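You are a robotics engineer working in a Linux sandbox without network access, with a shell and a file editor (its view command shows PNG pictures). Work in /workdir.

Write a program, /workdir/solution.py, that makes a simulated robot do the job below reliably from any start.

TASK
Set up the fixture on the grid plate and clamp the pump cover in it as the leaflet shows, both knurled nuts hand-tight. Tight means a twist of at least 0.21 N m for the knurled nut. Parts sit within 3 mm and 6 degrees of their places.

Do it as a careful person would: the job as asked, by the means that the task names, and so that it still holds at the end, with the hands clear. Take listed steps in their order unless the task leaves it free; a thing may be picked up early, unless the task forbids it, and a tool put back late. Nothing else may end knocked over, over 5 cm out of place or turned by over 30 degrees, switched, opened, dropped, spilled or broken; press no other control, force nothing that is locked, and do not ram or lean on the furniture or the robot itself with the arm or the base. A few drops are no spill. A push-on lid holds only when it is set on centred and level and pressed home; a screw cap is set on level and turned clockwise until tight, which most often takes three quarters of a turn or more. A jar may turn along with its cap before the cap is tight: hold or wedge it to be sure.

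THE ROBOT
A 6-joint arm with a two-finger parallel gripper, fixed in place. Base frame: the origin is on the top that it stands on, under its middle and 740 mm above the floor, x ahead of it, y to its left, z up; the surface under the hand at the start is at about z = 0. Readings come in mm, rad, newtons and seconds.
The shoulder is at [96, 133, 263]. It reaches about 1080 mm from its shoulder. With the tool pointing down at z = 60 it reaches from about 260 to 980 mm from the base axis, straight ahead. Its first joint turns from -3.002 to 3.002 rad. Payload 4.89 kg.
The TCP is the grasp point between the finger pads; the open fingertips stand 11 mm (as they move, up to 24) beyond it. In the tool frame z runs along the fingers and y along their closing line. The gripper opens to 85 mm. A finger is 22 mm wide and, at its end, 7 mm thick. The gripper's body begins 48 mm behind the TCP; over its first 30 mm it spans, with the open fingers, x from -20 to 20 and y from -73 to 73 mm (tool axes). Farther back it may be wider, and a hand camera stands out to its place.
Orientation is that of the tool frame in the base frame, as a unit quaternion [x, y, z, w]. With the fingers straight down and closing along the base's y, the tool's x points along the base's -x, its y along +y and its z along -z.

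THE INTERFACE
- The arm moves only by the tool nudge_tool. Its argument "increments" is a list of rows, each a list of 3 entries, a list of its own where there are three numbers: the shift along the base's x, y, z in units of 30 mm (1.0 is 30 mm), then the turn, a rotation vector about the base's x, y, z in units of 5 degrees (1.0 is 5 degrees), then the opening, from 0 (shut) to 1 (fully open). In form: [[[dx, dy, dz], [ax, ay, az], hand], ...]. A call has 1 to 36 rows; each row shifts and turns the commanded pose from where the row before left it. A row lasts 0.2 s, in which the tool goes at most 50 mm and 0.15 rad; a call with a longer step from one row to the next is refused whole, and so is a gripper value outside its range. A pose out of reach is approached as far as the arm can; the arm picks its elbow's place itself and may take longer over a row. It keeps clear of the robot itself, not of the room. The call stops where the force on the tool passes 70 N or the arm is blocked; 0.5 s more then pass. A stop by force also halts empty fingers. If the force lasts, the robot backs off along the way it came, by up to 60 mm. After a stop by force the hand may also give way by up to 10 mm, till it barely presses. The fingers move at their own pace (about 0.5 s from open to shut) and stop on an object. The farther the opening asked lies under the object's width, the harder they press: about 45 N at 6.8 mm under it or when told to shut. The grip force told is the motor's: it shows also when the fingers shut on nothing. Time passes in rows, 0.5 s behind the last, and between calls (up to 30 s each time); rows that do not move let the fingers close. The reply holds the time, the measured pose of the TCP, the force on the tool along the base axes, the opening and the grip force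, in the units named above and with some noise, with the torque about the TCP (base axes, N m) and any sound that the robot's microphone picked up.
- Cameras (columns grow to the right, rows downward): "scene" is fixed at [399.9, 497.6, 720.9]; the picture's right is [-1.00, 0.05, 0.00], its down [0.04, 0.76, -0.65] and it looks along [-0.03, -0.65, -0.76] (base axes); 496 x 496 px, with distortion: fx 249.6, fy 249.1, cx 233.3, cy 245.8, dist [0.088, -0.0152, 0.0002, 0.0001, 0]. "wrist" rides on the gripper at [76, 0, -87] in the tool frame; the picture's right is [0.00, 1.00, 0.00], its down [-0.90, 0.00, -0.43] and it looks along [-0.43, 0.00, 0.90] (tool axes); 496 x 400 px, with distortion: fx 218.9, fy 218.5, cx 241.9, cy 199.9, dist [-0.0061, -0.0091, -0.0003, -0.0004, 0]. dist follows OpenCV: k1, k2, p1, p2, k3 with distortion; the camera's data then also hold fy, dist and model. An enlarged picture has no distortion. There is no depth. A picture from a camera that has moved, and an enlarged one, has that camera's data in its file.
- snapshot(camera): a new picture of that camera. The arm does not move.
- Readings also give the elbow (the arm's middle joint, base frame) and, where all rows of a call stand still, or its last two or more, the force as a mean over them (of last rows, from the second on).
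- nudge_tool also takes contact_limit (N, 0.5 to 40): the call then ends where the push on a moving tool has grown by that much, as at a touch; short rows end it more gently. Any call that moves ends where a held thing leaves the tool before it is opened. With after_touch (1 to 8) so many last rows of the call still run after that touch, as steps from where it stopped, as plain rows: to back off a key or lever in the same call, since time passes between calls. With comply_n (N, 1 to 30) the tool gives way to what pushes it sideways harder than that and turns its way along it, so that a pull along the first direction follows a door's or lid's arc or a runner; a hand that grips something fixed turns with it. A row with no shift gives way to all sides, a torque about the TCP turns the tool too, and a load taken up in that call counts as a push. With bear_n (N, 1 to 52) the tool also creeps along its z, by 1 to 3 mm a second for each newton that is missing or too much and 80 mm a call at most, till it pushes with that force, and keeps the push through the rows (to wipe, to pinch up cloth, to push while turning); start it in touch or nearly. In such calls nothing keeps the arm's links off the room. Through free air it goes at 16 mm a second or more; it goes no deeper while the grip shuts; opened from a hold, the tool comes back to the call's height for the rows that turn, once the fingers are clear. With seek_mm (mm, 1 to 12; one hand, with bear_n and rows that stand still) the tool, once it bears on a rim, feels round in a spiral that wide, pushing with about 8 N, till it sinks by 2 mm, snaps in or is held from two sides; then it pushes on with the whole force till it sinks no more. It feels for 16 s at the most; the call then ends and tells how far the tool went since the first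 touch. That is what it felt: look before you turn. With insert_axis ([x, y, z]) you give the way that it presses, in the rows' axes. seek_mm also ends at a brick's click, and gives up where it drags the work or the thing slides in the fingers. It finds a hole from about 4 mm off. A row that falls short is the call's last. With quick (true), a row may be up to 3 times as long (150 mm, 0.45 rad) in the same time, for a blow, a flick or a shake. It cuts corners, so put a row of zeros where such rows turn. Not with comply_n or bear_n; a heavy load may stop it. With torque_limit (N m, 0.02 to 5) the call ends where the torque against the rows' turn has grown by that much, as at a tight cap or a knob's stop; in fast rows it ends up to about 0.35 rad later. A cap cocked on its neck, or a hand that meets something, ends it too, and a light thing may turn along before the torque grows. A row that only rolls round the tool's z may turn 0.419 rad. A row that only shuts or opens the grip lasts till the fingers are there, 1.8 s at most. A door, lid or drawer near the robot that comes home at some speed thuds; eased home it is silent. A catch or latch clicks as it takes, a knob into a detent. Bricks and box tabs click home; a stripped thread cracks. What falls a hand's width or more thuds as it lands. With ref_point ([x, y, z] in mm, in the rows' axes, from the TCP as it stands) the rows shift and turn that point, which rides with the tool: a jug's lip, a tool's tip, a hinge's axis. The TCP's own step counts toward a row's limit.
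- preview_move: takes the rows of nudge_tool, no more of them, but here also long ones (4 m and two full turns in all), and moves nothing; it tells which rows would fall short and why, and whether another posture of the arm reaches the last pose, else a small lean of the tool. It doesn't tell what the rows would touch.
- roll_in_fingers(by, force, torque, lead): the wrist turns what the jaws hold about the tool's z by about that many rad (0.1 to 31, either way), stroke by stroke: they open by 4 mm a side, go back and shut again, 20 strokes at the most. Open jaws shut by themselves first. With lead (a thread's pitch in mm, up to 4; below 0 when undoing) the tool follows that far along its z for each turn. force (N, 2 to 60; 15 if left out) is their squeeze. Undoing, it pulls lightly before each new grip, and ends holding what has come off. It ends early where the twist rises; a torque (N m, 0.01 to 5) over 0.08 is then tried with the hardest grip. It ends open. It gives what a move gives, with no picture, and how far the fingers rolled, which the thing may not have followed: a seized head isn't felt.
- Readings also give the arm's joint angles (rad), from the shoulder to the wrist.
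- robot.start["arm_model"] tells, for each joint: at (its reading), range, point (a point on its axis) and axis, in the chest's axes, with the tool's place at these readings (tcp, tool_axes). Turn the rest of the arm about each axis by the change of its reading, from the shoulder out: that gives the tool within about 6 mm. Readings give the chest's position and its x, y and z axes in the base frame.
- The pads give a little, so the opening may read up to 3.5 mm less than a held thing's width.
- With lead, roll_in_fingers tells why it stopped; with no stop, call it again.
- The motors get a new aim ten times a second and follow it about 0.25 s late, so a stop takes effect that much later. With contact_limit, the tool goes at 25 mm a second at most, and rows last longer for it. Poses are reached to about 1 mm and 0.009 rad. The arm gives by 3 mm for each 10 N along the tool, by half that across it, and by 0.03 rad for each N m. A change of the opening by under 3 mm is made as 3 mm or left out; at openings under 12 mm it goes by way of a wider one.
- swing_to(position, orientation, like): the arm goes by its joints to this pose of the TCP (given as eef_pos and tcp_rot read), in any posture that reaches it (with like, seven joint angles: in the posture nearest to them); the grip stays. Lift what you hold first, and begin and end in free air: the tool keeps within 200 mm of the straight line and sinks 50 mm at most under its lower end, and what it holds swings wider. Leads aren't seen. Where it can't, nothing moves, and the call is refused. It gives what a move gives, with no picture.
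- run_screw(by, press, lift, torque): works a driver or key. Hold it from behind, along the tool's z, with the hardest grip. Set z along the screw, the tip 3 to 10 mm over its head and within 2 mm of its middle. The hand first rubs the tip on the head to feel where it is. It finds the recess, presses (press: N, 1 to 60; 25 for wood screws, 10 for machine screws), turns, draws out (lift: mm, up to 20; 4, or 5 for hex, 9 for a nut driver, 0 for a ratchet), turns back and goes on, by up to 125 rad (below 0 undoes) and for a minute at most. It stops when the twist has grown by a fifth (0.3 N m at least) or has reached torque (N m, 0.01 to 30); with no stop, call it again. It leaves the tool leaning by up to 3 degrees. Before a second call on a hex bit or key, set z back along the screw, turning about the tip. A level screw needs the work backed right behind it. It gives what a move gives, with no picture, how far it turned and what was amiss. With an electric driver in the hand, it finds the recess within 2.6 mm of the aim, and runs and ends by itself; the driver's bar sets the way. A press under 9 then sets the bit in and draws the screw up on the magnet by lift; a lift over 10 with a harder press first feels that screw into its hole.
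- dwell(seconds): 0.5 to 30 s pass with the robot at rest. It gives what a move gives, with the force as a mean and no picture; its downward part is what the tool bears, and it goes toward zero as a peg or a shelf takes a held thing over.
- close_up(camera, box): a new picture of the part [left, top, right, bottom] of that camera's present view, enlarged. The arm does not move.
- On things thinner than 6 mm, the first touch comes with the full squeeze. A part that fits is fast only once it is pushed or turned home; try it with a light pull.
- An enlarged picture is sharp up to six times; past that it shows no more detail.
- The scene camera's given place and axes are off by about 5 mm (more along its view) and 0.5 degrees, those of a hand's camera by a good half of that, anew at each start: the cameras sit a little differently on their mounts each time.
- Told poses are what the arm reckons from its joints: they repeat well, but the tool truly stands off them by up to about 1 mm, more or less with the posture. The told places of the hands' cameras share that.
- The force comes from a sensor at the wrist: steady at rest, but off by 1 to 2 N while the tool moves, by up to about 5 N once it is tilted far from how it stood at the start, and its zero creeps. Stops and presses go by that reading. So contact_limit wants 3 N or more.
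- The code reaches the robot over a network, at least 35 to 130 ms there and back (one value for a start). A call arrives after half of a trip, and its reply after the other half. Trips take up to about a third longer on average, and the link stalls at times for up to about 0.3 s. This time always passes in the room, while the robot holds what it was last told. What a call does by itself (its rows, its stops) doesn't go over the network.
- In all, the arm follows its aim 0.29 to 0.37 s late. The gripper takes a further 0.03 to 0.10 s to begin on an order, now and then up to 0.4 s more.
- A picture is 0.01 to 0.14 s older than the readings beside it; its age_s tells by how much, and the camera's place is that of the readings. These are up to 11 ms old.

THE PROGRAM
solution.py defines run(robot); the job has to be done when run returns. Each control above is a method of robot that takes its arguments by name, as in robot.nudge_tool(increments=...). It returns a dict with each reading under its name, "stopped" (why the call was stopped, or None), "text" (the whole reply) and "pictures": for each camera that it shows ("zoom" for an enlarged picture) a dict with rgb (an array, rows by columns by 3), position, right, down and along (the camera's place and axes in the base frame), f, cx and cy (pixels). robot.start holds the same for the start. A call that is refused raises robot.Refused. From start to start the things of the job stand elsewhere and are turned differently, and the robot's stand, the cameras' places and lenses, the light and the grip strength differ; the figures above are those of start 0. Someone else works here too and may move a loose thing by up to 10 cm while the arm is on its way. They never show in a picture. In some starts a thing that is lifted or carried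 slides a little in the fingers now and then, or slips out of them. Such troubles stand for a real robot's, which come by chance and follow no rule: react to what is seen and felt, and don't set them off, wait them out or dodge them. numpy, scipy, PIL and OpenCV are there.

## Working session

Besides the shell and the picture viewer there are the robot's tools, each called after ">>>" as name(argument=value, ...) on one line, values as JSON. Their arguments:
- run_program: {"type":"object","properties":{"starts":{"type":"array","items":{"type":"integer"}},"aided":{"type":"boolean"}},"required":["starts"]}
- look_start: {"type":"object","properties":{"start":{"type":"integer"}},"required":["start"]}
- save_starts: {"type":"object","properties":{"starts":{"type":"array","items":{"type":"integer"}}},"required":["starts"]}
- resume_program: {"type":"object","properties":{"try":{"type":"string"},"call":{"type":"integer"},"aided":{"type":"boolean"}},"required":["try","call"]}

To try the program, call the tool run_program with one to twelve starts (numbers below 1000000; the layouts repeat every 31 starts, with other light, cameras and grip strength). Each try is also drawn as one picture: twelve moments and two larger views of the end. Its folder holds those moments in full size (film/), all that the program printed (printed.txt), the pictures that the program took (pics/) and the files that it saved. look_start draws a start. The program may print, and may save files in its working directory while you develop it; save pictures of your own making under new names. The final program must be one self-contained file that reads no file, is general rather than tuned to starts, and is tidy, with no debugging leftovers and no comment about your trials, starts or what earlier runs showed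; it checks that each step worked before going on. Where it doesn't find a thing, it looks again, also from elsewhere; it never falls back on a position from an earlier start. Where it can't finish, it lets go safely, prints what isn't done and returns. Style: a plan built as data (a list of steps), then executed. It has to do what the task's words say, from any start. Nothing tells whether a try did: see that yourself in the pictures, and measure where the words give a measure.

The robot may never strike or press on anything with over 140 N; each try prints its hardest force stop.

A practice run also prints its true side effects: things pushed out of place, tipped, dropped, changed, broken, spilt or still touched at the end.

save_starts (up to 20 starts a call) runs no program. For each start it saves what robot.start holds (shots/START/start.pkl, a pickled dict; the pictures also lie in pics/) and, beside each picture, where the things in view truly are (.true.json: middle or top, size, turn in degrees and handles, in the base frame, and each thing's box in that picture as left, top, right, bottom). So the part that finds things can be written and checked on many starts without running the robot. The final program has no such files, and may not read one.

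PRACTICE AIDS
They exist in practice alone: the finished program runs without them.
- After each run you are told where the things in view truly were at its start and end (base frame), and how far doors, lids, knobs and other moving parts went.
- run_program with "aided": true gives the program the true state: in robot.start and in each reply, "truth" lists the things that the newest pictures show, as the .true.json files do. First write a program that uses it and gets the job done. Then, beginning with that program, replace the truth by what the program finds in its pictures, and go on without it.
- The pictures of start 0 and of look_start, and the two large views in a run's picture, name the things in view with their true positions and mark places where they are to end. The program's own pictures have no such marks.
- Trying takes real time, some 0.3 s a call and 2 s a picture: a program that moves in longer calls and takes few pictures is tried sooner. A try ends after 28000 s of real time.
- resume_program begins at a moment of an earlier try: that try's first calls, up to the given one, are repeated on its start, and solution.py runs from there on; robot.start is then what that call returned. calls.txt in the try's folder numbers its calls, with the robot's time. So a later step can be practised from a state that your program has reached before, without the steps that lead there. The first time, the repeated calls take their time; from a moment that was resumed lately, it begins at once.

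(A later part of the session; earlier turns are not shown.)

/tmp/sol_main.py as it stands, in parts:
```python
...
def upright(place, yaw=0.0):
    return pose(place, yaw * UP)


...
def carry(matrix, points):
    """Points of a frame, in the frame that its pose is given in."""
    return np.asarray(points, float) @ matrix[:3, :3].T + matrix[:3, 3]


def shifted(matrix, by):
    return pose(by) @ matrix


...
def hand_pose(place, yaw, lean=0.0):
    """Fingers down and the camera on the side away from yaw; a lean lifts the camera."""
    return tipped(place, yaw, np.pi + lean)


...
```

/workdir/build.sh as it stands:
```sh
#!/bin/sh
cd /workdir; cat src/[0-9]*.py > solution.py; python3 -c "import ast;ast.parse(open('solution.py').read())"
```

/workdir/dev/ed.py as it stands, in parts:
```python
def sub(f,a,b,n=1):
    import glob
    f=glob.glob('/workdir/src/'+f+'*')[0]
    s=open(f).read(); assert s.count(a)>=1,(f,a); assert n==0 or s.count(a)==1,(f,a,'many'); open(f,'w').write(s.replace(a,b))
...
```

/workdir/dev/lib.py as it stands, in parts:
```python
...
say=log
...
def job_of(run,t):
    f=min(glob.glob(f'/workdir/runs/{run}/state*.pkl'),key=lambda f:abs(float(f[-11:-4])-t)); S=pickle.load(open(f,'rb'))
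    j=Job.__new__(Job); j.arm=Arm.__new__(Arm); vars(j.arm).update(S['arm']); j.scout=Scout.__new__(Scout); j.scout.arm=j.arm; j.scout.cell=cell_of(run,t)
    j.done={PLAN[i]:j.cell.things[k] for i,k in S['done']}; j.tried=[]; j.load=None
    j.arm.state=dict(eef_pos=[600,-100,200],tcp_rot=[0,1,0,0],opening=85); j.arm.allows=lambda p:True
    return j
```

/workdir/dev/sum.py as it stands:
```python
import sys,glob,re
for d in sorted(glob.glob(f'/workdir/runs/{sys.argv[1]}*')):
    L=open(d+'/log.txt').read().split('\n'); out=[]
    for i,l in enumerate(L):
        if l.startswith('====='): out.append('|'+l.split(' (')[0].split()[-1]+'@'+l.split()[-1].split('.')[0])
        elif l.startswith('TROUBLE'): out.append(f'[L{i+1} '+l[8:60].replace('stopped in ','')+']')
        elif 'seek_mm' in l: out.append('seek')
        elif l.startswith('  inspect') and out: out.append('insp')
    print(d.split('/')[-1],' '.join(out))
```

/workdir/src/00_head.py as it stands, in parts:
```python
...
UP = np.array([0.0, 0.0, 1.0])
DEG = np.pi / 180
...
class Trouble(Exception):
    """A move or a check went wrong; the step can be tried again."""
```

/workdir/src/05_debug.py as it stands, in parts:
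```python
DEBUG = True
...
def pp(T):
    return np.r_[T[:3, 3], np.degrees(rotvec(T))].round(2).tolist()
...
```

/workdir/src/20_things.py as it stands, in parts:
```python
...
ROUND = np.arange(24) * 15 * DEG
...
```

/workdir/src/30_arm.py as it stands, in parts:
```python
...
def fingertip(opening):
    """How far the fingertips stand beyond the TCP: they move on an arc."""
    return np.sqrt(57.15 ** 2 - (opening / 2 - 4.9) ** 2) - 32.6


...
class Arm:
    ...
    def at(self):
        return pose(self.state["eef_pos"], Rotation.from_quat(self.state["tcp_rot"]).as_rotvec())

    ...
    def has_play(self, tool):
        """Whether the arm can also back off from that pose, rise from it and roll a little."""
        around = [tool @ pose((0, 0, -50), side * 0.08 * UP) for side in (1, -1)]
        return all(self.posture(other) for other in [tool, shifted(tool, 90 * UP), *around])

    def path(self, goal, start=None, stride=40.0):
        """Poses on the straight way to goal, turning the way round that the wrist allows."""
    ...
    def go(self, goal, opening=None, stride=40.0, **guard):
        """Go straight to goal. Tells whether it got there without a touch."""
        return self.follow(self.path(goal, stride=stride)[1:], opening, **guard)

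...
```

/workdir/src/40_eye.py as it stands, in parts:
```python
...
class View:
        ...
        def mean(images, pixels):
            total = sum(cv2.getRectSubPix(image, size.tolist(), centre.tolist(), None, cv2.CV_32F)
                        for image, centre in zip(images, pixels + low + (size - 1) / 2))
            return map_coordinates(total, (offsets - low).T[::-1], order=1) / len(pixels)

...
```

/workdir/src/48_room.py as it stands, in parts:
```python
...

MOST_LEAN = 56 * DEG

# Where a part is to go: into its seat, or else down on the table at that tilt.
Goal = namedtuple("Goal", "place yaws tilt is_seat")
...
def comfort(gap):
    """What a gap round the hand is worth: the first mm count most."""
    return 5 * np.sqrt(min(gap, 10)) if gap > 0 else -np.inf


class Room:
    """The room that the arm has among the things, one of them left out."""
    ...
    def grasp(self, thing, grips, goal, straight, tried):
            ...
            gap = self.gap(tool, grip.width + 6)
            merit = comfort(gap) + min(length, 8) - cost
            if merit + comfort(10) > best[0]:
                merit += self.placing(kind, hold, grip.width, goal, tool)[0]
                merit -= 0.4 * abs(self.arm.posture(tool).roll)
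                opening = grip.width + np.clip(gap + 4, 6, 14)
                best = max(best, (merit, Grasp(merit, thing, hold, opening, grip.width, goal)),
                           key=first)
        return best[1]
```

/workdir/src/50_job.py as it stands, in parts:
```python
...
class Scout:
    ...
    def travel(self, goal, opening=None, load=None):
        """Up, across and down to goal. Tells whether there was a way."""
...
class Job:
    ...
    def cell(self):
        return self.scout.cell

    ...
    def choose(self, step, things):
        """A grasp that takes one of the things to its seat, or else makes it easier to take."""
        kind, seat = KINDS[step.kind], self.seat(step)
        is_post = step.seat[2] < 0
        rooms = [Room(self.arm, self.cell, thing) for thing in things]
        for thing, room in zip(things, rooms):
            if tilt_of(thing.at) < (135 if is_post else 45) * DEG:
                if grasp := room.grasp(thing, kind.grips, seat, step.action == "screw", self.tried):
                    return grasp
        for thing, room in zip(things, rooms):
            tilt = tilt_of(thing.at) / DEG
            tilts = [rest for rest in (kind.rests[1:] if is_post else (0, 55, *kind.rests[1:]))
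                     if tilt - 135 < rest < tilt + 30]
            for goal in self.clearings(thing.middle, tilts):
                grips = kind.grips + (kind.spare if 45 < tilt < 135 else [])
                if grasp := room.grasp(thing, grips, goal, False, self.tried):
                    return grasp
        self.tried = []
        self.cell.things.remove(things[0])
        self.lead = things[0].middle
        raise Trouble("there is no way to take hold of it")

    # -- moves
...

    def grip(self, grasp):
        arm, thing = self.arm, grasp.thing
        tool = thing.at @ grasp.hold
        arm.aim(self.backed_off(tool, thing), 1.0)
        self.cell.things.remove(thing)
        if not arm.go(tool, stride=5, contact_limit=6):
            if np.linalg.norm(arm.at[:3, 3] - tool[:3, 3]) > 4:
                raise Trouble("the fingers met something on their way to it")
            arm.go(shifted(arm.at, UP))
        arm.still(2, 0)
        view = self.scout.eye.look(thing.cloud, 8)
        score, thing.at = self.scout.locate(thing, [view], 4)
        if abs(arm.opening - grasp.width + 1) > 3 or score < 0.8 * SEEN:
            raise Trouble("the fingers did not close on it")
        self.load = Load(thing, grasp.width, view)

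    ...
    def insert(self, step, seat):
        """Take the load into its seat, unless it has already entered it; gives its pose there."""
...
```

```bash
cd /workdir && python3 dev/sum.py 034; grep -n -E "sighting|inspect|grasp|truth" runs/034_start11/log.txt | head -24 | cut -c1-220
```

```text
034_start11 |strap@675 |strap@702 insp |strap@737 |washer@765 |washer@784 |nut@806 seek |nut@996 insp |nut@1027 seek |ball@1221
3:sighting clamp strap 1.58 [615.58, 67.49, 19.46] 0.0 True
6:  inspect 2 [('rap', 0.9, 90)]
7:    truth [618.0, 68.0, 12.0] 31.0 90 err [-0.26, 0.3, -0.47] tilt 90.0
10:grasp clamp strap 37.53 lean 0.0 tip [-0.0, 0.0, 2.8] open 38.0 [661.59, -166.8, 49.46] 0.0
14:    truth [534.0, 156.0, 6.0] 19.0 0 err [0.17, 0.48, -0.37] tilt 0.02
18:    truth [534.0, 156.0, 6.0] 19.0 0 err [0.32, 0.12, -0.23] tilt 0.02
22:    truth [661.0, -167.0, 105.0] -45.0 0 err [0.92, 0.07, -0.63] tilt 0.19
29:    truth [661.0, -167.0, 56.0] -45.0 0 err [0.51, 0.24, -0.27] tilt 0.09
32:grasp clamp strap 15.76 lean 0.12 tip [0.0, 2.0, 6.0] open 26.0 [620.77, 262.01, -0.54] 55.0
37:    truth [618.0, 68.0, 12.0] 31.0 90 err [-0.44, -0.01, -0.45] tilt 89.99
41:    truth [618.0, 68.0, 12.0] 31.0 90 err [-0.75, 0.42, -0.42] tilt 90.06
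50:sighting clamp strap 1.96 [621.99, 255.78, 5.46] 0.0 True
53:  inspect 12 [('rap', 0.94, 0)]
54:    truth [622.0, 256.0, 6.0] -172.0 0 err [0.01, -0.17, -0.54] tilt 0.0
57:grasp clamp strap 37.69 lean 0.0 tip [0.0, 0.0, 2.8] open 38.0 [539.96, -45.18, 49.46] 0.0
62:    truth [622.0, 256.0, 6.0] -172.0 0 err [0.57, 0.04, -0.34] tilt 0.02
66:    truth [622.0, 256.0, 6.0] -172.0 0 err [0.74, -0.13, -0.31] tilt 0.07
70:    truth [540.0, -45.0, 105.0] 135.0 0 err [0.28, 0.16, -0.61] tilt 0.11
78:    truth [540.0, -45.0, 56.0] 135.0 0 err [0.64, -0.23, -0.17] tilt 0.07
81:grasp thick washer 33.64 lean 0.0 tip [0.0, 0.0, 1.0] open 36.0 [657.34, -162.56, 61.46] 0.0
86:    truth [753.0, -74.0, 17.0] 135.0 0 err [0.57, 0.05, -0.4] tilt 0.06
90:    truth [753.0, -74.0, 17.0] 134.0 0 err [0.66, 0.25, -0.44] tilt 0.07
95:    truth [657.0, -163.0, 102.0] 117.0 0 err [0.58, 0.28, -0.54] tilt 0.2
102:    truth [657.0, -163.0, 65.0] 117.0 0 err [0.6, 0.08, -0.38] tilt 0.06
```

View /workdir/runs/034_start11/film.png

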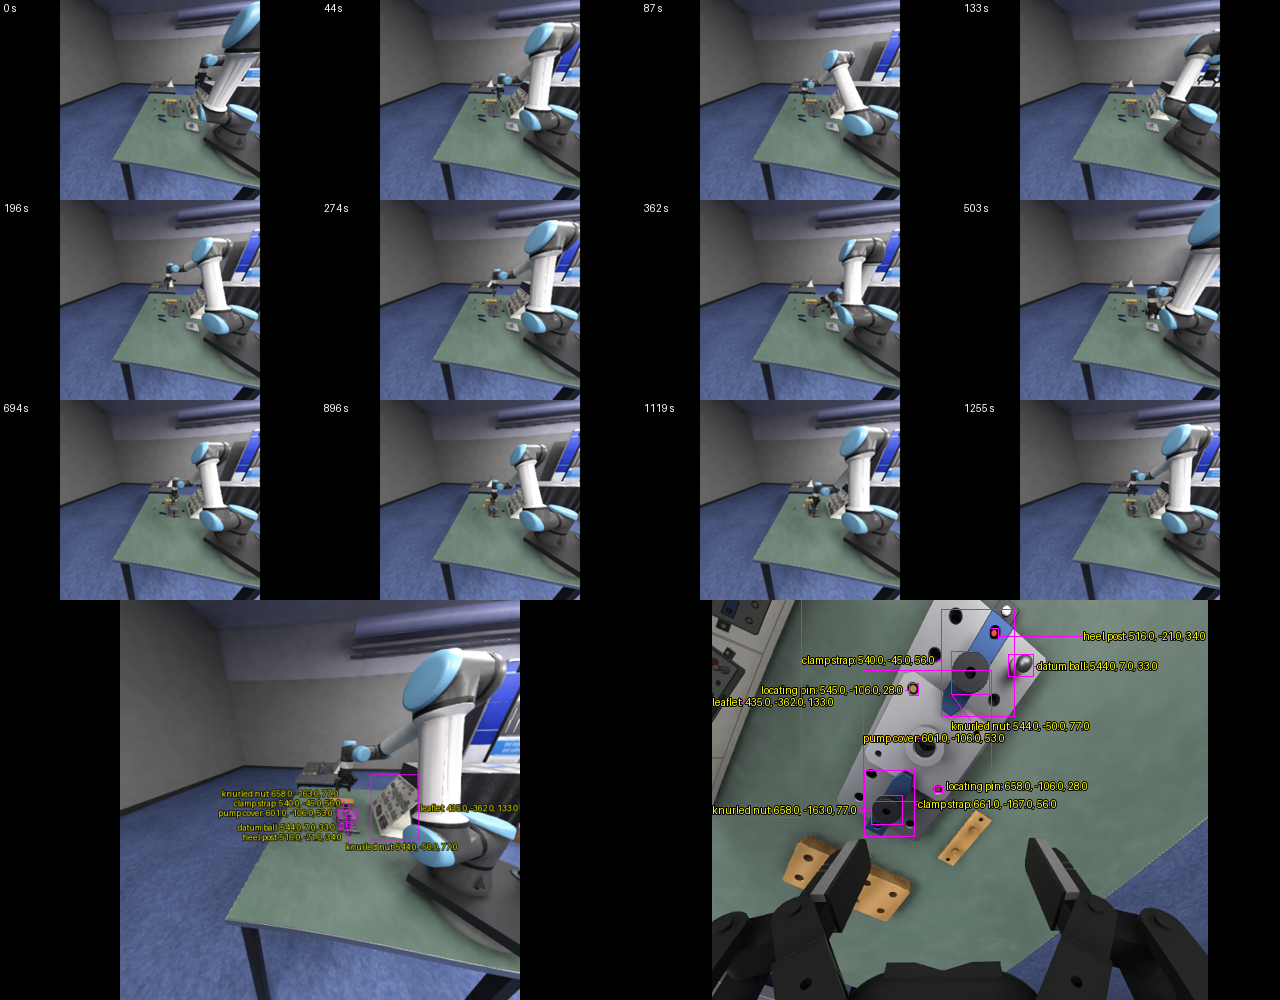

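```bash
cd /workdir && sh build.sh && (echo "INJECT_P, INJECT_SEED = 0.3, 5"; cat dev/inject.py) >> solution.py
```

```text
(no output)
```

>>> run_program(starts=[39,64,38,42,34,36], aided=true)

```text
start 39: the program ran to its end; ended at 1180 s after 648 calls; force stops 0; side effects: none; picture: runs/035_start39/film.png
truly, at the start (base frame, mm): rest pad middle [872.0, -445.0, 14.0], turned -10.0 degrees; rest pad middle [693.0, -346.0, 14.0], turned -110.0 degrees; locating pin middle [736.0, -44.0, 20.0], turned -112.0 degrees; locating pin middle [940.0, -179.0, 20.0], turned -82.0 degrees; heel post middle [753.0, -508.0, 26.0], turned -53.0 degrees; heel post middle [649.0, -349.0, 26.0], turned 71.0 degrees; datum ball middle [597.0, -339.0, 25.0], turned 27.0 degrees; pump cover middle [354.0, 15.0, 17.0], turned 79.0 degrees; clamp strap middle [725.0, 172.0, 6.0], turned -98.0 degrees; clamp strap middle [804.0, 47.0, 6.0], turned -155.0 degrees; knurled nut middle [501.0, 114.0, 9.0], turned 14.0 degrees; knurled nut middle [549.0, -213.0, 9.0], turned -10.0 degrees
truly, at the end (base frame, mm): rest pad middle [636.0, -85.0, 22.0], turned -116.0 degrees; locating pin middle [580.0, -142.0, 28.0], turned 47.0 degrees; locating pin middle [693.0, -142.0, 28.0], turned -75.0 degrees; heel post middle [721.0, -227.0, 34.0], turned -156.0 degrees; heel post middle [551.0, -57.0, 33.0], turned 50.0 degrees; datum ball middle [580.0, -29.0, 33.0], turned 56.0 degrees; pump cover middle [636.0, -142.0, 53.0], turned 134.0 degrees; clamp strap middle [575.0, -81.0, 56.0], turned 136.0 degrees; clamp strap middle [697.0, -202.0, 56.0], turned -45.0 degrees; thick washer middle [692.0, -198.0, 65.0], turned 123.0 degrees; knurled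 nut middle [580.0, -85.0, 77.0], turned -84.0 degrees; knurled nut middle [693.0, -198.0, 77.0], turned -1.0 degrees; leaflet middle [469.0, -400.0, 133.0], turned 137.0 degrees
rest pad: dropped on purpose 6/18
locating pin: dropped on purpose 0/10
heel post: dropped on purpose 5/8
clamp strap: dropped on purpose 1/15
clamp strap: dropped on purpose 5/18
knurled nut: dropped on purpose 9/12
The fixture is set up and the cover is clamped.

start 64: the program ran to its end; ended at 823 s after 407 calls; force stops 0; side effects: none; picture: runs/035_start64/film.png
truly, at the start (base frame, mm): rest pad middle [782.0, -282.0, 14.0], turned 7.0 degrees; rest pad middle [688.0, -433.0, 14.0], turned 131.0 degrees; locating pin middle [1001.0, -308.0, 20.0], turned 135.0 degrees; locating pin middle [883.0, -453.0, 20.0], turned -163.0 degrees; heel post middle [557.0, -353.0, 26.0], turned 123.0 degrees; heel post middle [671.0, -543.0, 26.0], turned 145.0 degrees; datum ball middle [678.0, -488.0, 25.0], turned 110.0 degrees; pump cover middle [252.0, -67.0, 17.0], turned 130.0 degrees; clamp strap middle [741.0, -52.0, 6.0], turned -87.0 degrees; thick washer middle [788.0, -180.0, 17.0], turned 135.0 degrees; clamp strap middle [568.0, 47.0, 6.0], turned 42.0 degrees; thick washer middle [753.0, -145.0, 17.0], turned 135.0 degrees; knurled nut middle [413.0, -131.0, 9.0], turned -147.0 degrees; knurled nut middle [519.0, -274.0, 9.0], turned 79.0 degrees; leaflet middle [389.0, -412.0, 133.0], turned 136.0 degrees
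truly, at the end (base frame, mm): rest pad middle [601.0, -121.0, 22.0], turned 146.0 degrees; locating pin middle [657.0, -177.0, 28.0], turned 133.0 degrees; locating pin middle [544.0, -177.0, 28.0], turned -119.0 degrees; heel post middle [686.0, -261.0, 34.0], turned -175.0 degrees; heel post middle [516.0, -92.0, 34.0], turned -159.0 degrees; datum ball middle [544.0, -64.0, 33.0], turned -157.0 degrees; pump cover middle [601.0, -177.0, 53.0], turned 135.0 degrees; clamp strap middle [662.0, -237.0, 56.0], turned -45.0 degrees; clamp strap middle [541.0, -116.0, 56.0], turned 135.0 degrees; thick washer middle [657.0, -233.0, 65.0], turned 128.0 degrees; knurled nut middle [544.0, -120.0, 77.0], turned -148.0 degrees; knurled nut middle [658.0, -233.0, 77.0], turned 79.0 degrees; leaflet middle [389.0, -412.0, 133.0], turned 136.0 degrees
rest pad: dropped on purpose 0/10
knurled nut: dropped on purpose 0/9
The fixture is set up and the cover is clamped.

start 38: the program ran to its end; ended at 879 s after 442 calls; force stops 0; side effects: none; picture: runs/035_start38/film.png
truly, at the start (base frame, mm): rest pad middle [840.0, -254.0, 14.0], turned 22.0 degrees; rest pad middle [875.0, -125.0, 14.0], turned 64.0 degrees; locating pin middle [759.0, -450.0, 20.0], turned 97.0 degrees; locating pin middle [645.0, -299.0, 20.0], turned 43.0 degrees; heel post middle [701.0, -358.0, 26.0], turned 164.0 degrees; heel post middle [688.0, -12.0, 26.0], turned 154.0 degrees; datum ball middle [918.0, -468.0, 25.0], turned 66.0 degrees; pump cover middle [390.0, 59.0, 17.0], turned 62.0 degrees; clamp strap middle [625.0, 81.0, 6.0], turned -49.0 degrees; thick washer middle [824.0, -145.0, 17.0], turned 135.0 degrees; clamp strap middle [502.0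, 178.0, 6.0], turned 85.0 degrees; thick washer middle [788.0, -110.0, 17.0], turned 135.0 degrees; knurled nut middle [855.0, 48.0, 9.0], turned -57.0 degrees; knurled nut middle [848.0, -182.0, 9.0], turned 52.0 degrees; leaflet middle [393.0, -316.0, 133.0], turned 146.0 degrees
truly, at the end (base frame, mm): rest pad middle [636.0, -85.0, 22.0], turned 54.0 degrees; locating pin middle [580.0, -141.0, 28.0], turned 74.0 degrees; locating pin middle [693.0, -141.0, 28.0], turned 44.0 degrees; heel post middle [721.0, -226.0, 34.0], turned -173.0 degrees; heel post middle [551.0, -56.0, 34.0], turned -173.0 degrees; datum ball middle [580.0, -28.0, 33.0], turned -16.0 degrees; pump cover middle [636.0, -141.0, 53.0], turned 135.0 degrees; clamp strap middle [697.0, -202.0, 56.0], turned -45.0 degrees; clamp strap middle [575.0, -80.0, 56.0], turned 135.0 degrees; thick washer middle [693.0, -198.0, 65.0], turned 123.0 degrees; knurled nut middle [580.0, -85.0, 77.0], turned -66.0 degrees; knurled nut middle [693.0, -198.0, 77.0], turned 35.0 degrees; leaflet middle [393.0, -316.0, 133.0], turned 146.0 degrees
locating pin: stopped in row 5: the held thing left the tool; the commanded pose is now the measured one
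locating pin: it is not where it was last seen
thick washer: dropped on purpose 9/14
The fixture is set up and the cover is clamped.

start 42: the program ran to its end; ended at 937 s after 467 calls; force stops 0; side effects: none; picture: runs/035_start42/film.png
truly, at the start (base frame, mm): rest pad middle [863.0, -194.0, 14.0], turned -71.0 degrees; rest pad middle [692.0, -283.0, 14.0], turned -46.0 degrees; locating pin middle [579.0, -249.0, 10.0], turned 148.0 degrees; locating pin middle [680.0, -17.0, 20.0], turned -105.0 degrees; heel post middle [974.0, -82.0, 26.0], turned -28.0 degrees; heel post middle [683.0, -394.0, 26.0], turned -67.0 degrees; datum ball middle [770.0, 87.0, 25.0], turned 38.0 degrees; pump cover middle [292.0, -6.0, 17.0], turned 124.0 degrees; clamp strap middle [602.0, 113.0, 6.0], turned 46.0 degrees; thick washer middle [788.0, -110.0, 17.0], turned 135.0 degrees; clamp strap middle [534.0, 156.0, 6.0], turned 19.0 degrees; knurled nut middle [828.0, -138.0, 9.0], turned -149.0 degrees; knurled nut middle [500.0, -186.0, 9.0], turned 156.0 degrees; leaflet middle [435.0, -362.0, 133.0], turned 129.0 degrees
truly, at the end (base frame, mm): rest pad middle [601.0, -49.0, 22.0], turned -98.0 degrees; locating pin middle [657.0, -106.0, 28.0], turned -118.0 degrees; locating pin middle [544.0, -106.0, 28.0], turned -112.0 degrees; heel post middle [516.0, -21.0, 34.0], turned -33.0 degrees; heel post middle [686.0, -191.0, 34.0], turned -19.0 degrees; datum ball middle [544.0, 7.0, 33.0], turned 78.0 degrees; pump cover middle [600.0, -106.0, 53.0], turned 135.0 degrees; clamp strap middle [662.0, -166.0, 56.0], turned -45.0 degrees; clamp strap middle [541.0, -45.0, 56.0], turned 135.0 degrees; thick washer middle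 [657.0, -163.0, 65.0], turned 123.0 degrees; knurled nut middle [658.0, -163.0, 77.0], turned -153.0 degrees; knurled nut middle [544.0, -50.0, 77.0], turned 164.0 degrees; leaflet middle [435.0, -362.0, 133.0], turned 129.0 degrees
locating pin: it was not found
knurled nut: dropped on purpose 2/21
The fixture is set up and the cover is clamped.

start 34: the program ran to its end; ended at 1159 s after 606 calls; force stops 0; side effects: none; picture: runs/035_start34/film.png
truly, at the start (base frame, mm): rest pad middle [754.0, -247.0, 14.0], turned -153.0 degrees; rest pad middle [464.0, -203.0, 14.0], turned 124.0 degrees; locating pin middle [546.0, -255.0, 20.0], turned 87.0 degrees; locating pin middle [822.0, -420.0, 20.0], turned -103.0 degrees; heel post middle [813.0, -34.0, 26.0], turned -31.0 degrees; heel post middle [483.0, -304.0, 26.0], turned 126.0 degrees; datum ball middle [790.0, -222.0, 25.0], turned -52.0 degrees; pump cover middle [310.0, -7.0, 17.0], turned 127.0 degrees; clamp strap middle [420.0, 158.0, 6.0], turned -130.0 degrees; thick washer middle [753.0, -145.0, 17.0], turned 135.0 degrees; clamp strap middle [529.0, 130.0, 6.0], turned -135.0 degrees; thick washer middle [718.0, -110.0, 17.0], turned 135.0 degrees; knurled nut middle [590.0, -27.0, 9.0], turned 43.0 degrees; knurled nut middle [650.0, 64.0, 9.0], turned -41.0 degrees; leaflet middle [358.0, -375.0, 133.0], turned 144.0 degrees
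truly, at the end (base frame, mm): rest pad middle [566.0, -85.0, 22.0], turned -164.0 degrees; locating pin middle [509.0, -142.0, 28.0], turned 96.0 degrees; locating pin middle [622.0, -141.0, 28.0], turned -124.0 degrees; heel post middle [481.0, -56.0, 34.0], turned 97.0 degrees; heel post middle [650.0, -226.0, 34.0], turned -114.0 degrees; datum ball middle [509.0, -28.0, 33.0], turned -135.0 degrees; pump cover middle [565.0, -142.0, 53.0], turned 135.0 degrees; clamp strap middle [505.0, -80.0, 56.0], turned 135.0 degrees; clamp strap middle [627.0, -203.0, 56.0], turned -45.0 degrees; thick washer middle [622.0, -198.0, 65.0], turned 129.0 degrees; knurled nut middle [622.0, -198.0, 77.0], turned 22.0 degrees; knurled nut middle [509.0, -85.0, 77.0], turned -72.0 degrees; leaflet middle [358.0, -375.0, 133.0], turned 144.0 degrees
rest pad: it is not where it was last seen
pump cover: dropped on purpose 8/15
heel post: dropped on purpose 7/10
heel post: dropped on purpose 8/17
clamp strap: dropped on purpose 15/18
clamp strap: dropped on purpose 11/14
knurled nut: dropped on purpose 9/12
datum ball: dropped on purpose 10/18
The fixture is set up and the cover is clamped.

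start 36: the program ran to its end; ended at 526 s after 410 calls; force stops 0; side effects: none; picture: runs/035_start36/film.png
truly, at the start (base frame, mm): rest pad middle [533.0, -221.0, 14.0], turned 22.0 degrees; rest pad middle [806.0, -15.0, 14.0], turned 6.0 degrees; locating pin middle [667.0, 92.0, 20.0], turned 13.0 degrees; locating pin middle [657.0, -298.0, 20.0], turned 139.0 degrees; heel post middle [821.0, -200.0, 26.0], turned 173.0 degrees; heel post middle [789.0, -243.0, 26.0], turned 34.0 degrees; datum ball middle [578.0, -352.0, 25.0], turned -26.0 degrees; pump cover middle [343.0, 84.0, 17.0], turned 43.0 degrees; clamp strap middle [448.0, 110.0, 6.0], turned 134.0 degrees; clamp strap middle [524.0, 162.0, 6.0], turned -4.0 degrees; knurled nut middle [710.0, 149.0, 9.0], turned -57.0 degrees; knurled nut middle [867.0, -62.0, 9.0], turned -139.0 degrees; leaflet middle [314.0, -226.0, 133.0], turned 131.0 degrees
truly, at the end (base frame, mm): rest pad middle [601.0, -163.0, 22.0], turned 28.0 degrees; rest pad middle [601.0, -50.0, 22.0], turned -9.0 degrees; locating pin middle [657.0, -106.0, 28.0], turned 7.0 degrees; locating pin middle [544.0, -106.0, 28.0], turned 145.0 degrees; heel post middle [686.0, -191.0, 34.0], turned 162.0 degrees; heel post middle [730.0, -290.0, 10.0], turned 93.0 degrees; datum ball middle [578.0, -352.0, 25.0], turned -26.0 degrees; pump cover middle [601.0, -106.0, 53.0], turned -45.0 degrees; clamp strap middle [448.0, 110.0, 6.0], turned 134.0 degrees; thick washer middle [788.0, -110.0, 17.0], turned 135.0 degrees; clamp strap middle [524.0, 162.0, 6.0], turned -4.0 degrees; thick washer middle [752.0, -73.0, 17.0], turned 127.0 degrees; knurled nut middle [710.0, 149.0, 9.0],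 turned -57.0 degrees; knurled nut middle [867.0, -62.0, 9.0], turned -139.0 degrees; leaflet middle [314.0, -226.0, 133.0], turned 131.0 degrees
rest pad: dropped on purpose 0/5
locating pin: dropped on purpose 0/11
heel post: dropped on purpose 1/7
heel post: there is no way to take hold of it
heel post: there is no way to take hold of it
heel post: there is no way to take hold of it
heel post: there is no way to take hold of it
heel post: there is no way to take hold of it
heel post: there is no way to take hold of it
heel post: there is no way to take hold of it
heel post: there is no way to take hold of it
Stopped: the heel post gives too much trouble
Not done: fit the heel post at (120, 0)
Not done: fit the clamp strap at (-86, 0)
Not done: fit the clamp strap at (86, 0)
Not done: fit the thick washer at (-80, 0)
Not done: fit the thick washer at (80, 0)
Not done: screw the knurled nut at (-80, 0)
Not done: screw the knurled nut at (80, 0)
Not done: fit the datum ball at (120, -40)
```

```bash
cd /workdir; python3 dev/sum.py 035 | cut -c1-900; grep -n -E "sighting|inspect|mem" runs/035_start36/log.txt | tail -8 | cut -c1-200; cat dev/views.py
```

```text
035_start34 |pad@96 |pad@117 [L86 it is not where it was last seen] insp |pad@143 insp |pad@176 |pin@198 |pin@222 |cover@246 [L216 dropped on purpose 8/15] insp |cover@287 |post@313 [L277 dropped on purpose 7/10] insp |post@348 |post@370 [L330 dropped on purpose 8/17] insp |post@406 |strap@427 [L384 dropped on purpose 15/18] insp |strap@498 |strap@519 [L443 dropped on purpose 11/14] insp |strap@585 |washer@605 |washer@625 |nut@645 seek |nut@827 [L578 dropped on purpose 9/12] insp |nut@901 seek |ball@1092 [L643 dropped on purpose 10/18] insp |ball@1130
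035_start36 |pad@102 [L73 dropped on purpose 0/5] insp |pad@131 |pad@151 |pin@171 |pin@194 [L170 dropped on purpose 0/11] insp |pin@227 |cover@247 |post@277 [L254 dropped on purpose 1/7] insp |post@310 |post@331 [L293 there is no way to take hold of it] insp |post@356 [L311 there is no way to take hold of it] insp |post@379 [L328 there is no way to take hold of it] insp |post@403 [L345 there is no way to take hold of it] insp |post@427 [L362 there is no way to take hold of it] insp |post@452 [L379 there is no way to take hold of it] insp |post@477 [L396 there is no way to take hold of it] insp |post@501 [L413 there is no way to take hold of it] insp
035_start38 |pad@107 |pad@131 |pin@150 [L121 row 5: the held thing left the tool; the ] insp |pin@183 |pin@203 [L167 it is not where it was last seen] insp insp |pin@238 |cover@257 |post@288 |post@308 |strap@326 |strap@347 |washer@371 |washer@389 [L375 dropped on purpose 9/14] insp |washer@455 |nut@472 seek |nut@657 seek |ball@845
035_start39 |pad@113 [L76 dropped on purpose 6/18] insp |pad@144 |pad@166 insp |pad@203 |pin@232 [L178 dropped on purpose 0/10] insp |pin@265 |pin@289 |cover@314 |post@342 [L282 dropped on purpose 5/8] insp |post@378 |post@403 insp |post@440 seek |strap@487 [L394 dropped on purpose 1/15] insp |strap@529 |strap@551 [L450 dropped on purpose 5/18] insp |strap@591 |washer@613 |washer@633 |nut@655 seek |nut@849 [L588 dropped on purpose 9/12] insp |nut@884 insp |nut@919 insp |nut@953 seek |ball@1145
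035_start42 |pad@148 |pad@175 |pin@197 |pin@223 [L142 it was not found] insp |pin@244 insp |pin@280 |cover@306 |post@340 |post@365 |strap@391 |strap@413 |washer@438 |washer@458 |nut@478 seek |nut@674 [L425 dropped on purpose 2/21] insp |nut@709 seek |ball@904
035_start64 |pad@105 [L72 dropped on purpose 0/10] insp |pad@134 |pad@154 |pin@175 |pin@198 |cover@221 |post@253 |post@276 |strap@302 |strap@323 |washer@345 |washer@365 |nut@384 seek |nut@570 [L394 dropped on purpose 0/9] insp |nut@602 seek |ball@791
395:      mem 344 cpu 83.8
398:      mem 344 cpu 89.14
401:sighting heel post 1.76 [722.91, -285.98, 23.46] 90.0 True
404:  inspect 103 [('ost', 0.3, 1), ('ost', 0.82, 90)]
412:      mem 344 cpu 91.62
415:      mem 344 cpu 97.57
418:sighting heel post 1.0 [728.1, -290.21, 38.96] 0.0 True
421:  inspect 108 [('ost', 0.33, 4), ('ost', 0.82, 90)]
import sys,pickle,cv2,numpy as np
d=sys.argv[1]; nc=int(sys.argv[2]); sc=float(sys.argv[3]); ims=[]
for i in sys.argv[4:]:
    a=pickle.load(open(f'{d}/view{int(i):03d}.pkl','rb'))['pic']['rgb'][:,:,::-1].copy(); cv2.putText(a,i,(5,22),0,.8,(0,255,255),2); ims.append(a)
h=max(a.shape[0] for a in ims); w=max(a.shape[1] for a in ims)
nr=-(-len(ims)//nc); im=np.zeros((nr*h,nc*w,3),np.uint8)
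for i,a in enumerate(ims): im[i//nc*h:i//nc*h+a.shape[0],i%nc*w:i%nc*w+a.shape[1]]=a
cv2.imwrite('/workdir/dev/m.png',cv2.resize(im,None,fx=sc,fy=sc,interpolation=cv2.INTER_CUBIC if sc>1 else cv2.INTER_AREA))
```

View /workdir/runs/035_start36/film.png

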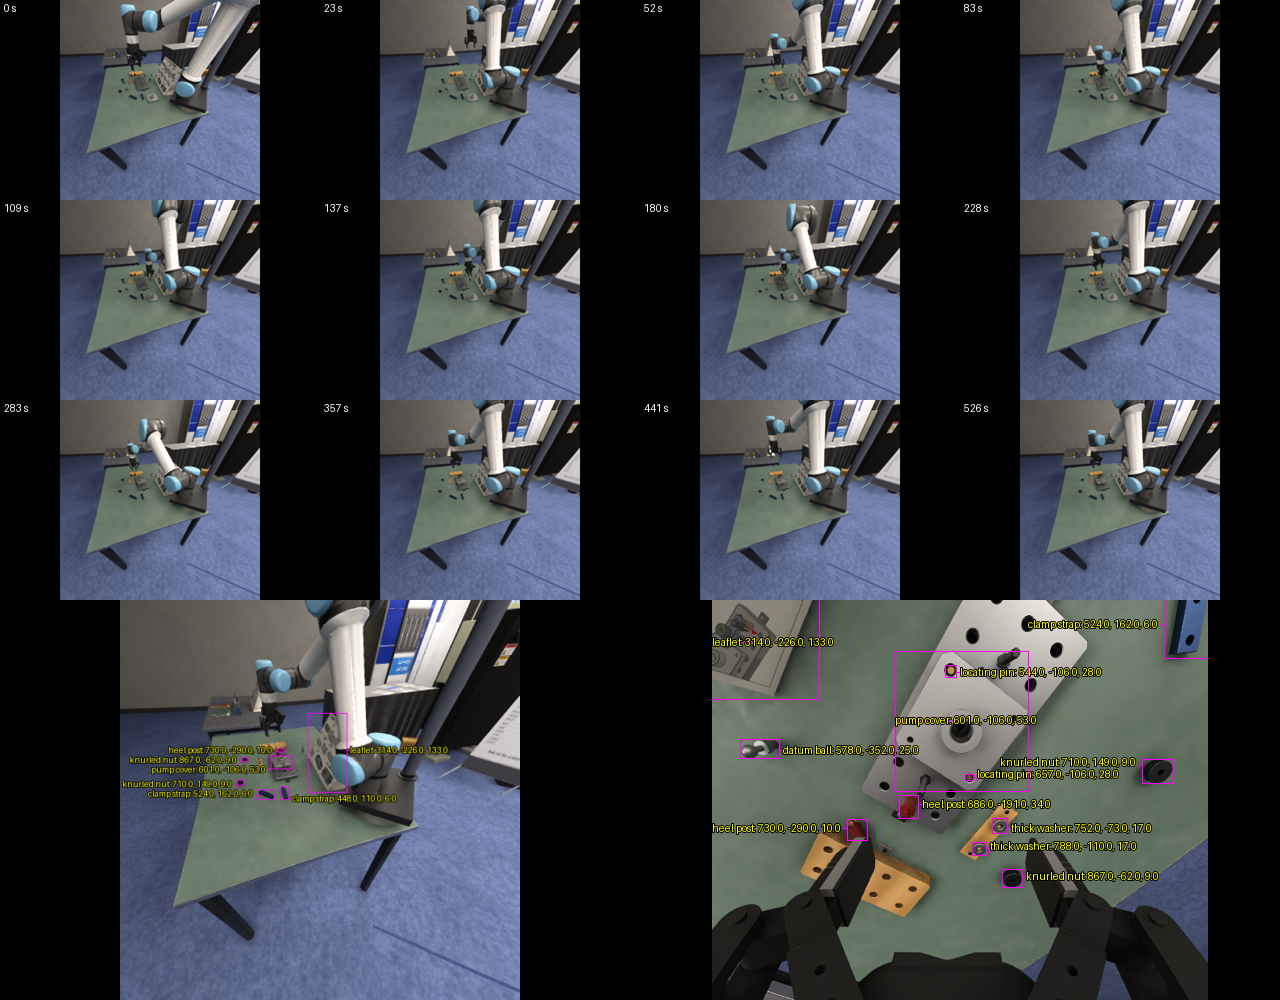

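```bash
cd /workdir && python3 dev/views.py runs/035_start36 2 0.9 108 109
```

```text
(no output)
```

View /workdir/dev/m.png

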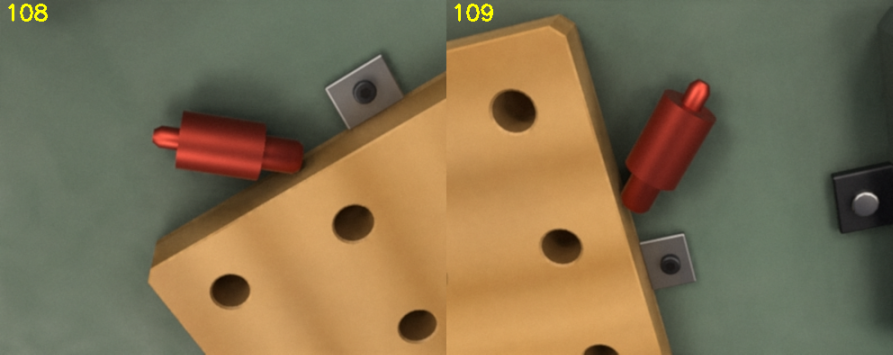

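```bash
cd /workdir && cat dev/ed.py && cat > /tmp/e.py <<'EOF'
import sys; sys.path.insert(0,'/workdir/dev')
from ed import *
open('/workdir/src/48_room.py').read()
sub('48','''        return best[1]

''','''        return best[1]

    def raking(self, thing):
        """The tool's pose with shut fingers on the thing, and the shift that frees that best."""
        cloud, best = thing.cloud, (-np.inf, None, None)
        top = cloud[cloud[:, 2] > cloud[:, 2].max() - 1.5].mean(0)
        walls = np.r_[self.points, self.cell.leaflet]
        walls = KDTree(walls[walls[:, 2] > cloud[:, 2].min() + 3, :2])
        for heading in ROUND:
            way = carry(upright((0, 0, 0), heading), (RAKE, 0, 0))
            freed = sum(np.sqrt(np.minimum(walls.query((cloud + share * way)[:, :2])[0], 40)).mean()
                        for share in (0.3, 1))
            for yaw in ROUND:
                tool = hand_pose(top + 0.2 * way + fingertip(0) * UP, yaw)
                if 10 * freed + comfort(10) > best[0] and self.arm.has_play(tool):
                    gap = min(self.gap(tool, 0), self.gap(shifted(tool, way), 0))
                    best = max(best, (10 * freed + comfort(gap), tool, way), key=first)
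        return best[1:]

''')
sub('48','''MOST_LEAN = 56 * DEG
''','''MOST_LEAN = 56 * DEG
RAKE = 28  # how far a part is drawn at a time
''')
sub('50','''        self.tried = []
        self.cell.things.remove(things[0])
        self.lead = things[0].middle
        raise Trouble("there is no way to take hold of it")
''','''        self.rake(things[0])
        raise Trouble("there was no way to take hold of it")
''')
sub('50','''    def grip(self, grasp):
''','''    def rake(self, thing):
        """Press the shut fingers on a thing that can't be gripped, and draw it into the open."""
        arm, self.tried = self.arm, []
        tool, way = Room(arm, self.cell, thing).raking(thing)
        is_over = tool is not None and self.scout.travel(shifted(tool, 30 * UP), 1)
        if DEBUG: say('rake', thing.name, is_over and pp(tool), way)
        self.cell.things.remove(thing)
        self.lead = thing.middle
        if is_over:
            if not arm.go(shifted(tool, -6 * UP), 0, stride=2.5, contact_limit=4):
                arm.go(shifted(arm.at, way), stride=2, bear_n=5)
            arm.go(shifted(arm.at, 30 * UP), stride=4)

    def grip(self, grasp):
''')
EOF
python3 /tmp/e.py; sh build.sh; ls runs/035_start36/stateA_003* | xargs -n1 basename | tr '\n' ' '
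cat > /tmp/t.py <<'EOF'
import sys,time; sys.path.insert(0,'/workdir/dev')
from lib import *
j=job_of('035_start36',331.5)
t=[t for t in j.cell.things if t.name=='heel post' and t not in j.done.values()][0]
t0=time.time(); tool,way=Room(j.arm,j.cell,t).raking(t); print(time.time()-t0,pp(tool),way,t.middle,t.at[:3,2], Room(j.arm,j.cell,t).gap(tool,0))
EOF
python3 /tmp/t.py
```

```text
def sub(f,a,b,n=1):
    import glob
    f=glob.glob('/workdir/src/'+f+'*')[0]
    s=open(f).read(); assert s.count(a)>=1,(f,a); assert n==0 or s.count(a)==1,(f,a,'many'); open(f,'w').write(s.replace(a,b))
def between(f,a,b,new):
    import glob
    f=glob.glob('/workdir/src/'+f+'*')[0]
    s=open(f).read(); i=s.index(a); j=s.index(b,i+1) if b else len(s); open(f,'w').write(s[:i]+new+s[j:])
stateA_00310.5.pkl stateA_00331.0.pkl stateA_00356.5.pkl stateA_00379.3.pkl 1.1090106964111328 [722.13, -288.19, 43.26, -155.88, 90.0, 0.0] [-24.25  14.     0.  ] [ 729.47 -290.86    9.46] [-1.   -0.05 -0.  ] 10.975988297010408
```

```bash
cd /workdir && sh build.sh; python3 dev/resume.py 035_start36 stateA_00331.0.pkl
```

```text
call 279
```

>>> resume_program(try="035_start36", call=279, aided=true)

```text
start 36: the program ran to its end; ended at 1006 s after 266 calls; force stops 0; side effects: none; picture: runs/036_start36/film.png
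truly, at the start (base frame, mm): rest pad middle [533.0, -221.0, 14.0], turned 22.0 degrees; rest pad middle [806.0, -15.0, 14.0], turned 6.0 degrees; locating pin middle [667.0, 92.0, 20.0], turned 13.0 degrees; locating pin middle [657.0, -298.0, 20.0], turned 139.0 degrees; heel post middle [821.0, -200.0, 26.0], turned 173.0 degrees; heel post middle [789.0, -243.0, 26.0], turned 34.0 degrees; datum ball middle [578.0, -352.0, 25.0], turned -26.0 degrees; pump cover middle [343.0, 84.0, 17.0], turned 43.0 degrees; clamp strap middle [448.0, 110.0, 6.0], turned 134.0 degrees; clamp strap middle [524.0, 162.0, 6.0], turned -4.0 degrees; knurled nut middle [710.0, 149.0, 9.0], turned -57.0 degrees; knurled nut middle [867.0, -62.0, 9.0], turned -139.0 degrees; leaflet middle [314.0, -226.0, 133.0], turned 131.0 degrees
truly, at the end (base frame, mm): rest pad middle [601.0, -50.0, 22.0], turned -9.0 degrees; locating pin middle [657.0, -106.0, 28.0], turned 7.0 degrees; locating pin middle [544.0, -106.0, 28.0], turned 145.0 degrees; heel post middle [686.0, -191.0, 34.0], turned 162.0 degrees; heel post middle [516.0, -21.0, 34.0], turned 139.0 degrees; datum ball middle [544.0, 7.0, 33.0], turned 26.0 degrees; pump cover middle [601.0, -106.0, 53.0], turned -45.0 degrees; clamp strap middle [662.0, -167.0, 56.0], turned -45.0 degrees; clamp strap middle [540.0, -46.0, 56.0], turned 135.0 degrees; thick washer middle [657.0, -163.0, 65.0], turned 115.0 degrees; knurled nut middle [544.0, -50.0, 77.0], turned -81.0 degrees; knurled nut middle [658.0, -163.0, 77.0], turned -141.0 degrees; leaflet middle [314.0, -226.0, 133.0], turned 131.0 degrees
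heel post: there was no way to take hold of it
The fixture is set up and the cover is clamped.
```

```bash
cd /workdir && python3 dev/sum.py 036; head -32 runs/036_start36/log.txt | cut -c1-230; grep -n "roll_in" runs/036_start36/log.txt | cut -c1-520
```

```text
036_start36 |post@331 [L10 there was no way to take hold of it] insp |post@371 insp |post@406 insp |post@441 insp |post@476 |strap@505 |strap@533 |washer@557 |washer@580 |nut@599 seek |nut@786 seek |ball@974
===== heel post (120, 0, -14) 331.0
      mem 106 cpu 0.63
      >  336.9 [684.5, -191.1, 105.0] [0.0, -0.5, -0.3] 28.8  
      >  342.6 [722.4, -288.6, 103.9] [0.1, -0.2, 0.1] 0.0  
      >  343.6 [722.5, -288.2, 74.0] [0.2, 0.2, 0.8] 0.0  
rake heel post [722.13, -288.19, 43.26, -155.88, 90.0, 0.0] [-24.25, 14.0, 0.0]
      > {'contact_limit': 4} 347.2 [722.5, -288.7, 43.3] [-0.2, -0.8, 0.2] 0.0 stopped in row 15: the force on the tool changed by as much as was asked 
      > {'bear_n': 5} 350.9 [699.4, -275.7, 43.1] [1.9, -1.0, 5.5] 0.0  
      >  353.1 [698.4, -274.6, 71.0] [0.0, -0.6, 0.7] 0.0  
TROUBLE there was no way to take hold of it
      >  354.2 [698.4, -274.5, 70.9] [0.0, -0.9, 0.6] 8.0  ['mean force: [-0.04, -0.64, 0.59]']
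      >  355.9 [698.7, -275.0, 121.0] [0.0, -0.5, -0.6] 8.0  
      mem 114 cpu 5.62
      >  359.1 [707.6, -270.0, 286.9] [-0.2, -0.3, -0.5] 85.3  
      >  363.0 [700.4, -285.0, 286.6] [-0.2, 0.0, 0.3] 85.3  
sighting heel post 1.77 [706.32, -279.59, 9.46] 90.0 True
      >  365.3 [706.0, -280.9, 108.5] [-0.1, -0.2, 0.3] 85.3  
      >  369.2 [707.8, -279.8, 108.3] [0.1, -0.3, -0.1] 85.3  
  inspect 2 [('ost', 0.24, 0), ('ost', 0.84, 90)]
    truth [707.0, -279.0, 10.0] 94.0 90 err [-0.44, -0.71, -0.54] tilt 90.0
      >  371.9 [641.7, -124.3, 207.7] [0.2, -0.2, -0.4] 85.3  
locate pump cover 4 0.95 [-0.5, 0.54, -0.35]
    truth [601.0, -106.0, 53.0] -45.0 0 err [-1.07, -0.43, -1.05] tilt 0.29
locate heel post 4 0.75 [-0.57, 0.25, -0.02]
    truth [686.0, -191.0, 34.0] 162.0 0 err [-1.21, -0.49, -1.09] tilt 0.08
===== heel post (120, 0, -14) 371.9
      mem 191 cpu 6.81
grasp heel post 8.9 lean 35.0 tip [2.13, -0.0, 27.05] open 27.05 [527.96, -454.64, -0.54] 90.0
      >  376.4 [738.3, -278.4, 104.5] [-0.3, -0.1, 1.0] 26.9  
      >  377.6 [737.3, -277.1, 54.5] [-0.3, -1.0, 1.3] 26.9  
locate heel post 5 0.83 [0.25, 0.03, -0.04]
    truth [707.0, -279.0, 10.0] 94.0 90 err [-0.19, -0.73, -0.55] tilt 89.92
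246:      roll_in_fingers {'by': 31, 'force': 20, 'torque': 0.35, 'lead': 1.25} 685.1 [657.1, -163.1, 100.8] [0.0, -0.1, 0.2] 46.0  ['mean force: [-0.17, -0.22, 0.39]', 'fingers rolled: 16.406', 'strokes: 6']
248:      roll_in_fingers {'by': 31, 'force': 20, 'torque': 0.35, 'lead': 1.25} 747.5 [656.7, -164.2, 98.0] [0.5, -0.5, 0.0] 46.0  ['mean force: [0.5, -0.1, 0.14]', 'fingers rolled: 15.708', 'strokes: 6']
250:      roll_in_fingers {'by': 31, 'force': 20, 'torque': 0.35, 'lead': 1.25} 784.5 [657.2, -162.9, 96.8] [0.4, -0.4, 0.1] 46.0 the twist at the wrist rose to the torque asked for ['mean force: [0.48, -0.3, 0.09]', 'fingers rolled: 5.847', 'strokes: 4']
277:      roll_in_fingers {'by': 31, 'force': 20, 'torque': 0.35, 'lead': 1.25} 872.3 [543.9, -49.7, 98.3] [-0.2, -0.2, 0.4] 46.8  ['mean force: [-0.09, -0.24, 0.29]', 'fingers rolled: 16.406', 'strokes: 6']
279:      roll_in_fingers {'by': 31, 'force': 20, 'torque': 0.35, 'lead': 1.25} 933.8 [543.7, -50.1, 94.5] [0.1, -0.8, 0.8] 45.6  ['mean force: [-0.06, -0.74, 0.66]', 'fingers rolled: 15.708', 'strokes: 6']
281:      roll_in_fingers {'by': 31, 'force': 20, 'torque': 0.35, 'lead': 1.25} 971.6 [544.5, -49.8, 93.0] [0.1, -0.3, 0.0] 46.0 the twist at the wrist rose to the torque asked for ['mean force: [0.0, -0.31, 0.04]', 'fingers rolled: 5.847', 'strokes: 4']
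```

```bash
cd /workdir && grep -E "^grasp heel|^  inspect|^    truth.* 90 " runs/036_start36/log.txt | head -24 | cut -c1-200
```

```text
  inspect 2 [('ost', 0.24, 0), ('ost', 0.84, 90)]
    truth [707.0, -279.0, 10.0] 94.0 90 err [-0.44, -0.71, -0.54] tilt 90.0
grasp heel post 8.9 lean 35.0 tip [2.13, -0.0, 27.05] open 27.05 [527.96, -454.64, -0.54] 90.0
    truth [707.0, -279.0, 10.0] 94.0 90 err [-0.19, -0.73, -0.55] tilt 89.92
    truth [707.0, -279.0, 10.0] 94.0 90 err [-0.03, -0.84, -0.54] tilt 89.92
  inspect 9 [('ost', 0.46, 8), ('ost', 0.8, 90)]
    truth [529.0, -454.0, 10.0] -27.0 90 err [-0.99, 0.0, -0.54] tilt 90.0
grasp heel post 16.22 lean 35.0 tip [2.13, -0.0, 27.05] open 34.0 [443.96, -482.64, -0.54] 90.0
    truth [529.0, -454.0, 10.0] -27.0 90 err [-1.17, -0.01, -0.55] tilt 89.96
    truth [528.0, -453.0, 10.0] -27.0 90 err [-0.67, -0.72, -0.56] tilt 90.02
  inspect 15 [('ost', 0.79, 90)]
    truth [445.0, -483.0, 10.0] -34.0 90 err [-1.0, -0.13, -0.54] tilt 90.0
grasp heel post 22.26 lean 20.0 tip [4.65, -0.0, 1.24] open 24.8 [559.96, -462.64, -0.54] 90.0
    truth [445.0, -483.0, 10.0] -34.0 90 err [-1.22, 0.01, -0.55] tilt 90.03
    truth [445.0, -483.0, 10.0] -34.0 90 err [-1.11, -0.11, -0.46] tilt 90.07
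  inspect 21 [('ost', 0.84, 90)]
    truth [560.0, -463.0, 10.0] 120.0 90 err [-0.59, 0.03, -0.54] tilt 90.0
grasp heel post 3.27 lean 50.0 tip [0.01, 0.0, 26.44] open 29.71 [515.36, -21.53, 7.46] 0.0
    truth [560.0, -463.0, 10.0] 120.0 90 err [-0.69, -0.17, -0.64] tilt 90.08
    truth [560.0, -462.0, 10.0] 119.0 90 err [-0.53, -0.61, -0.64] tilt 90.09
```

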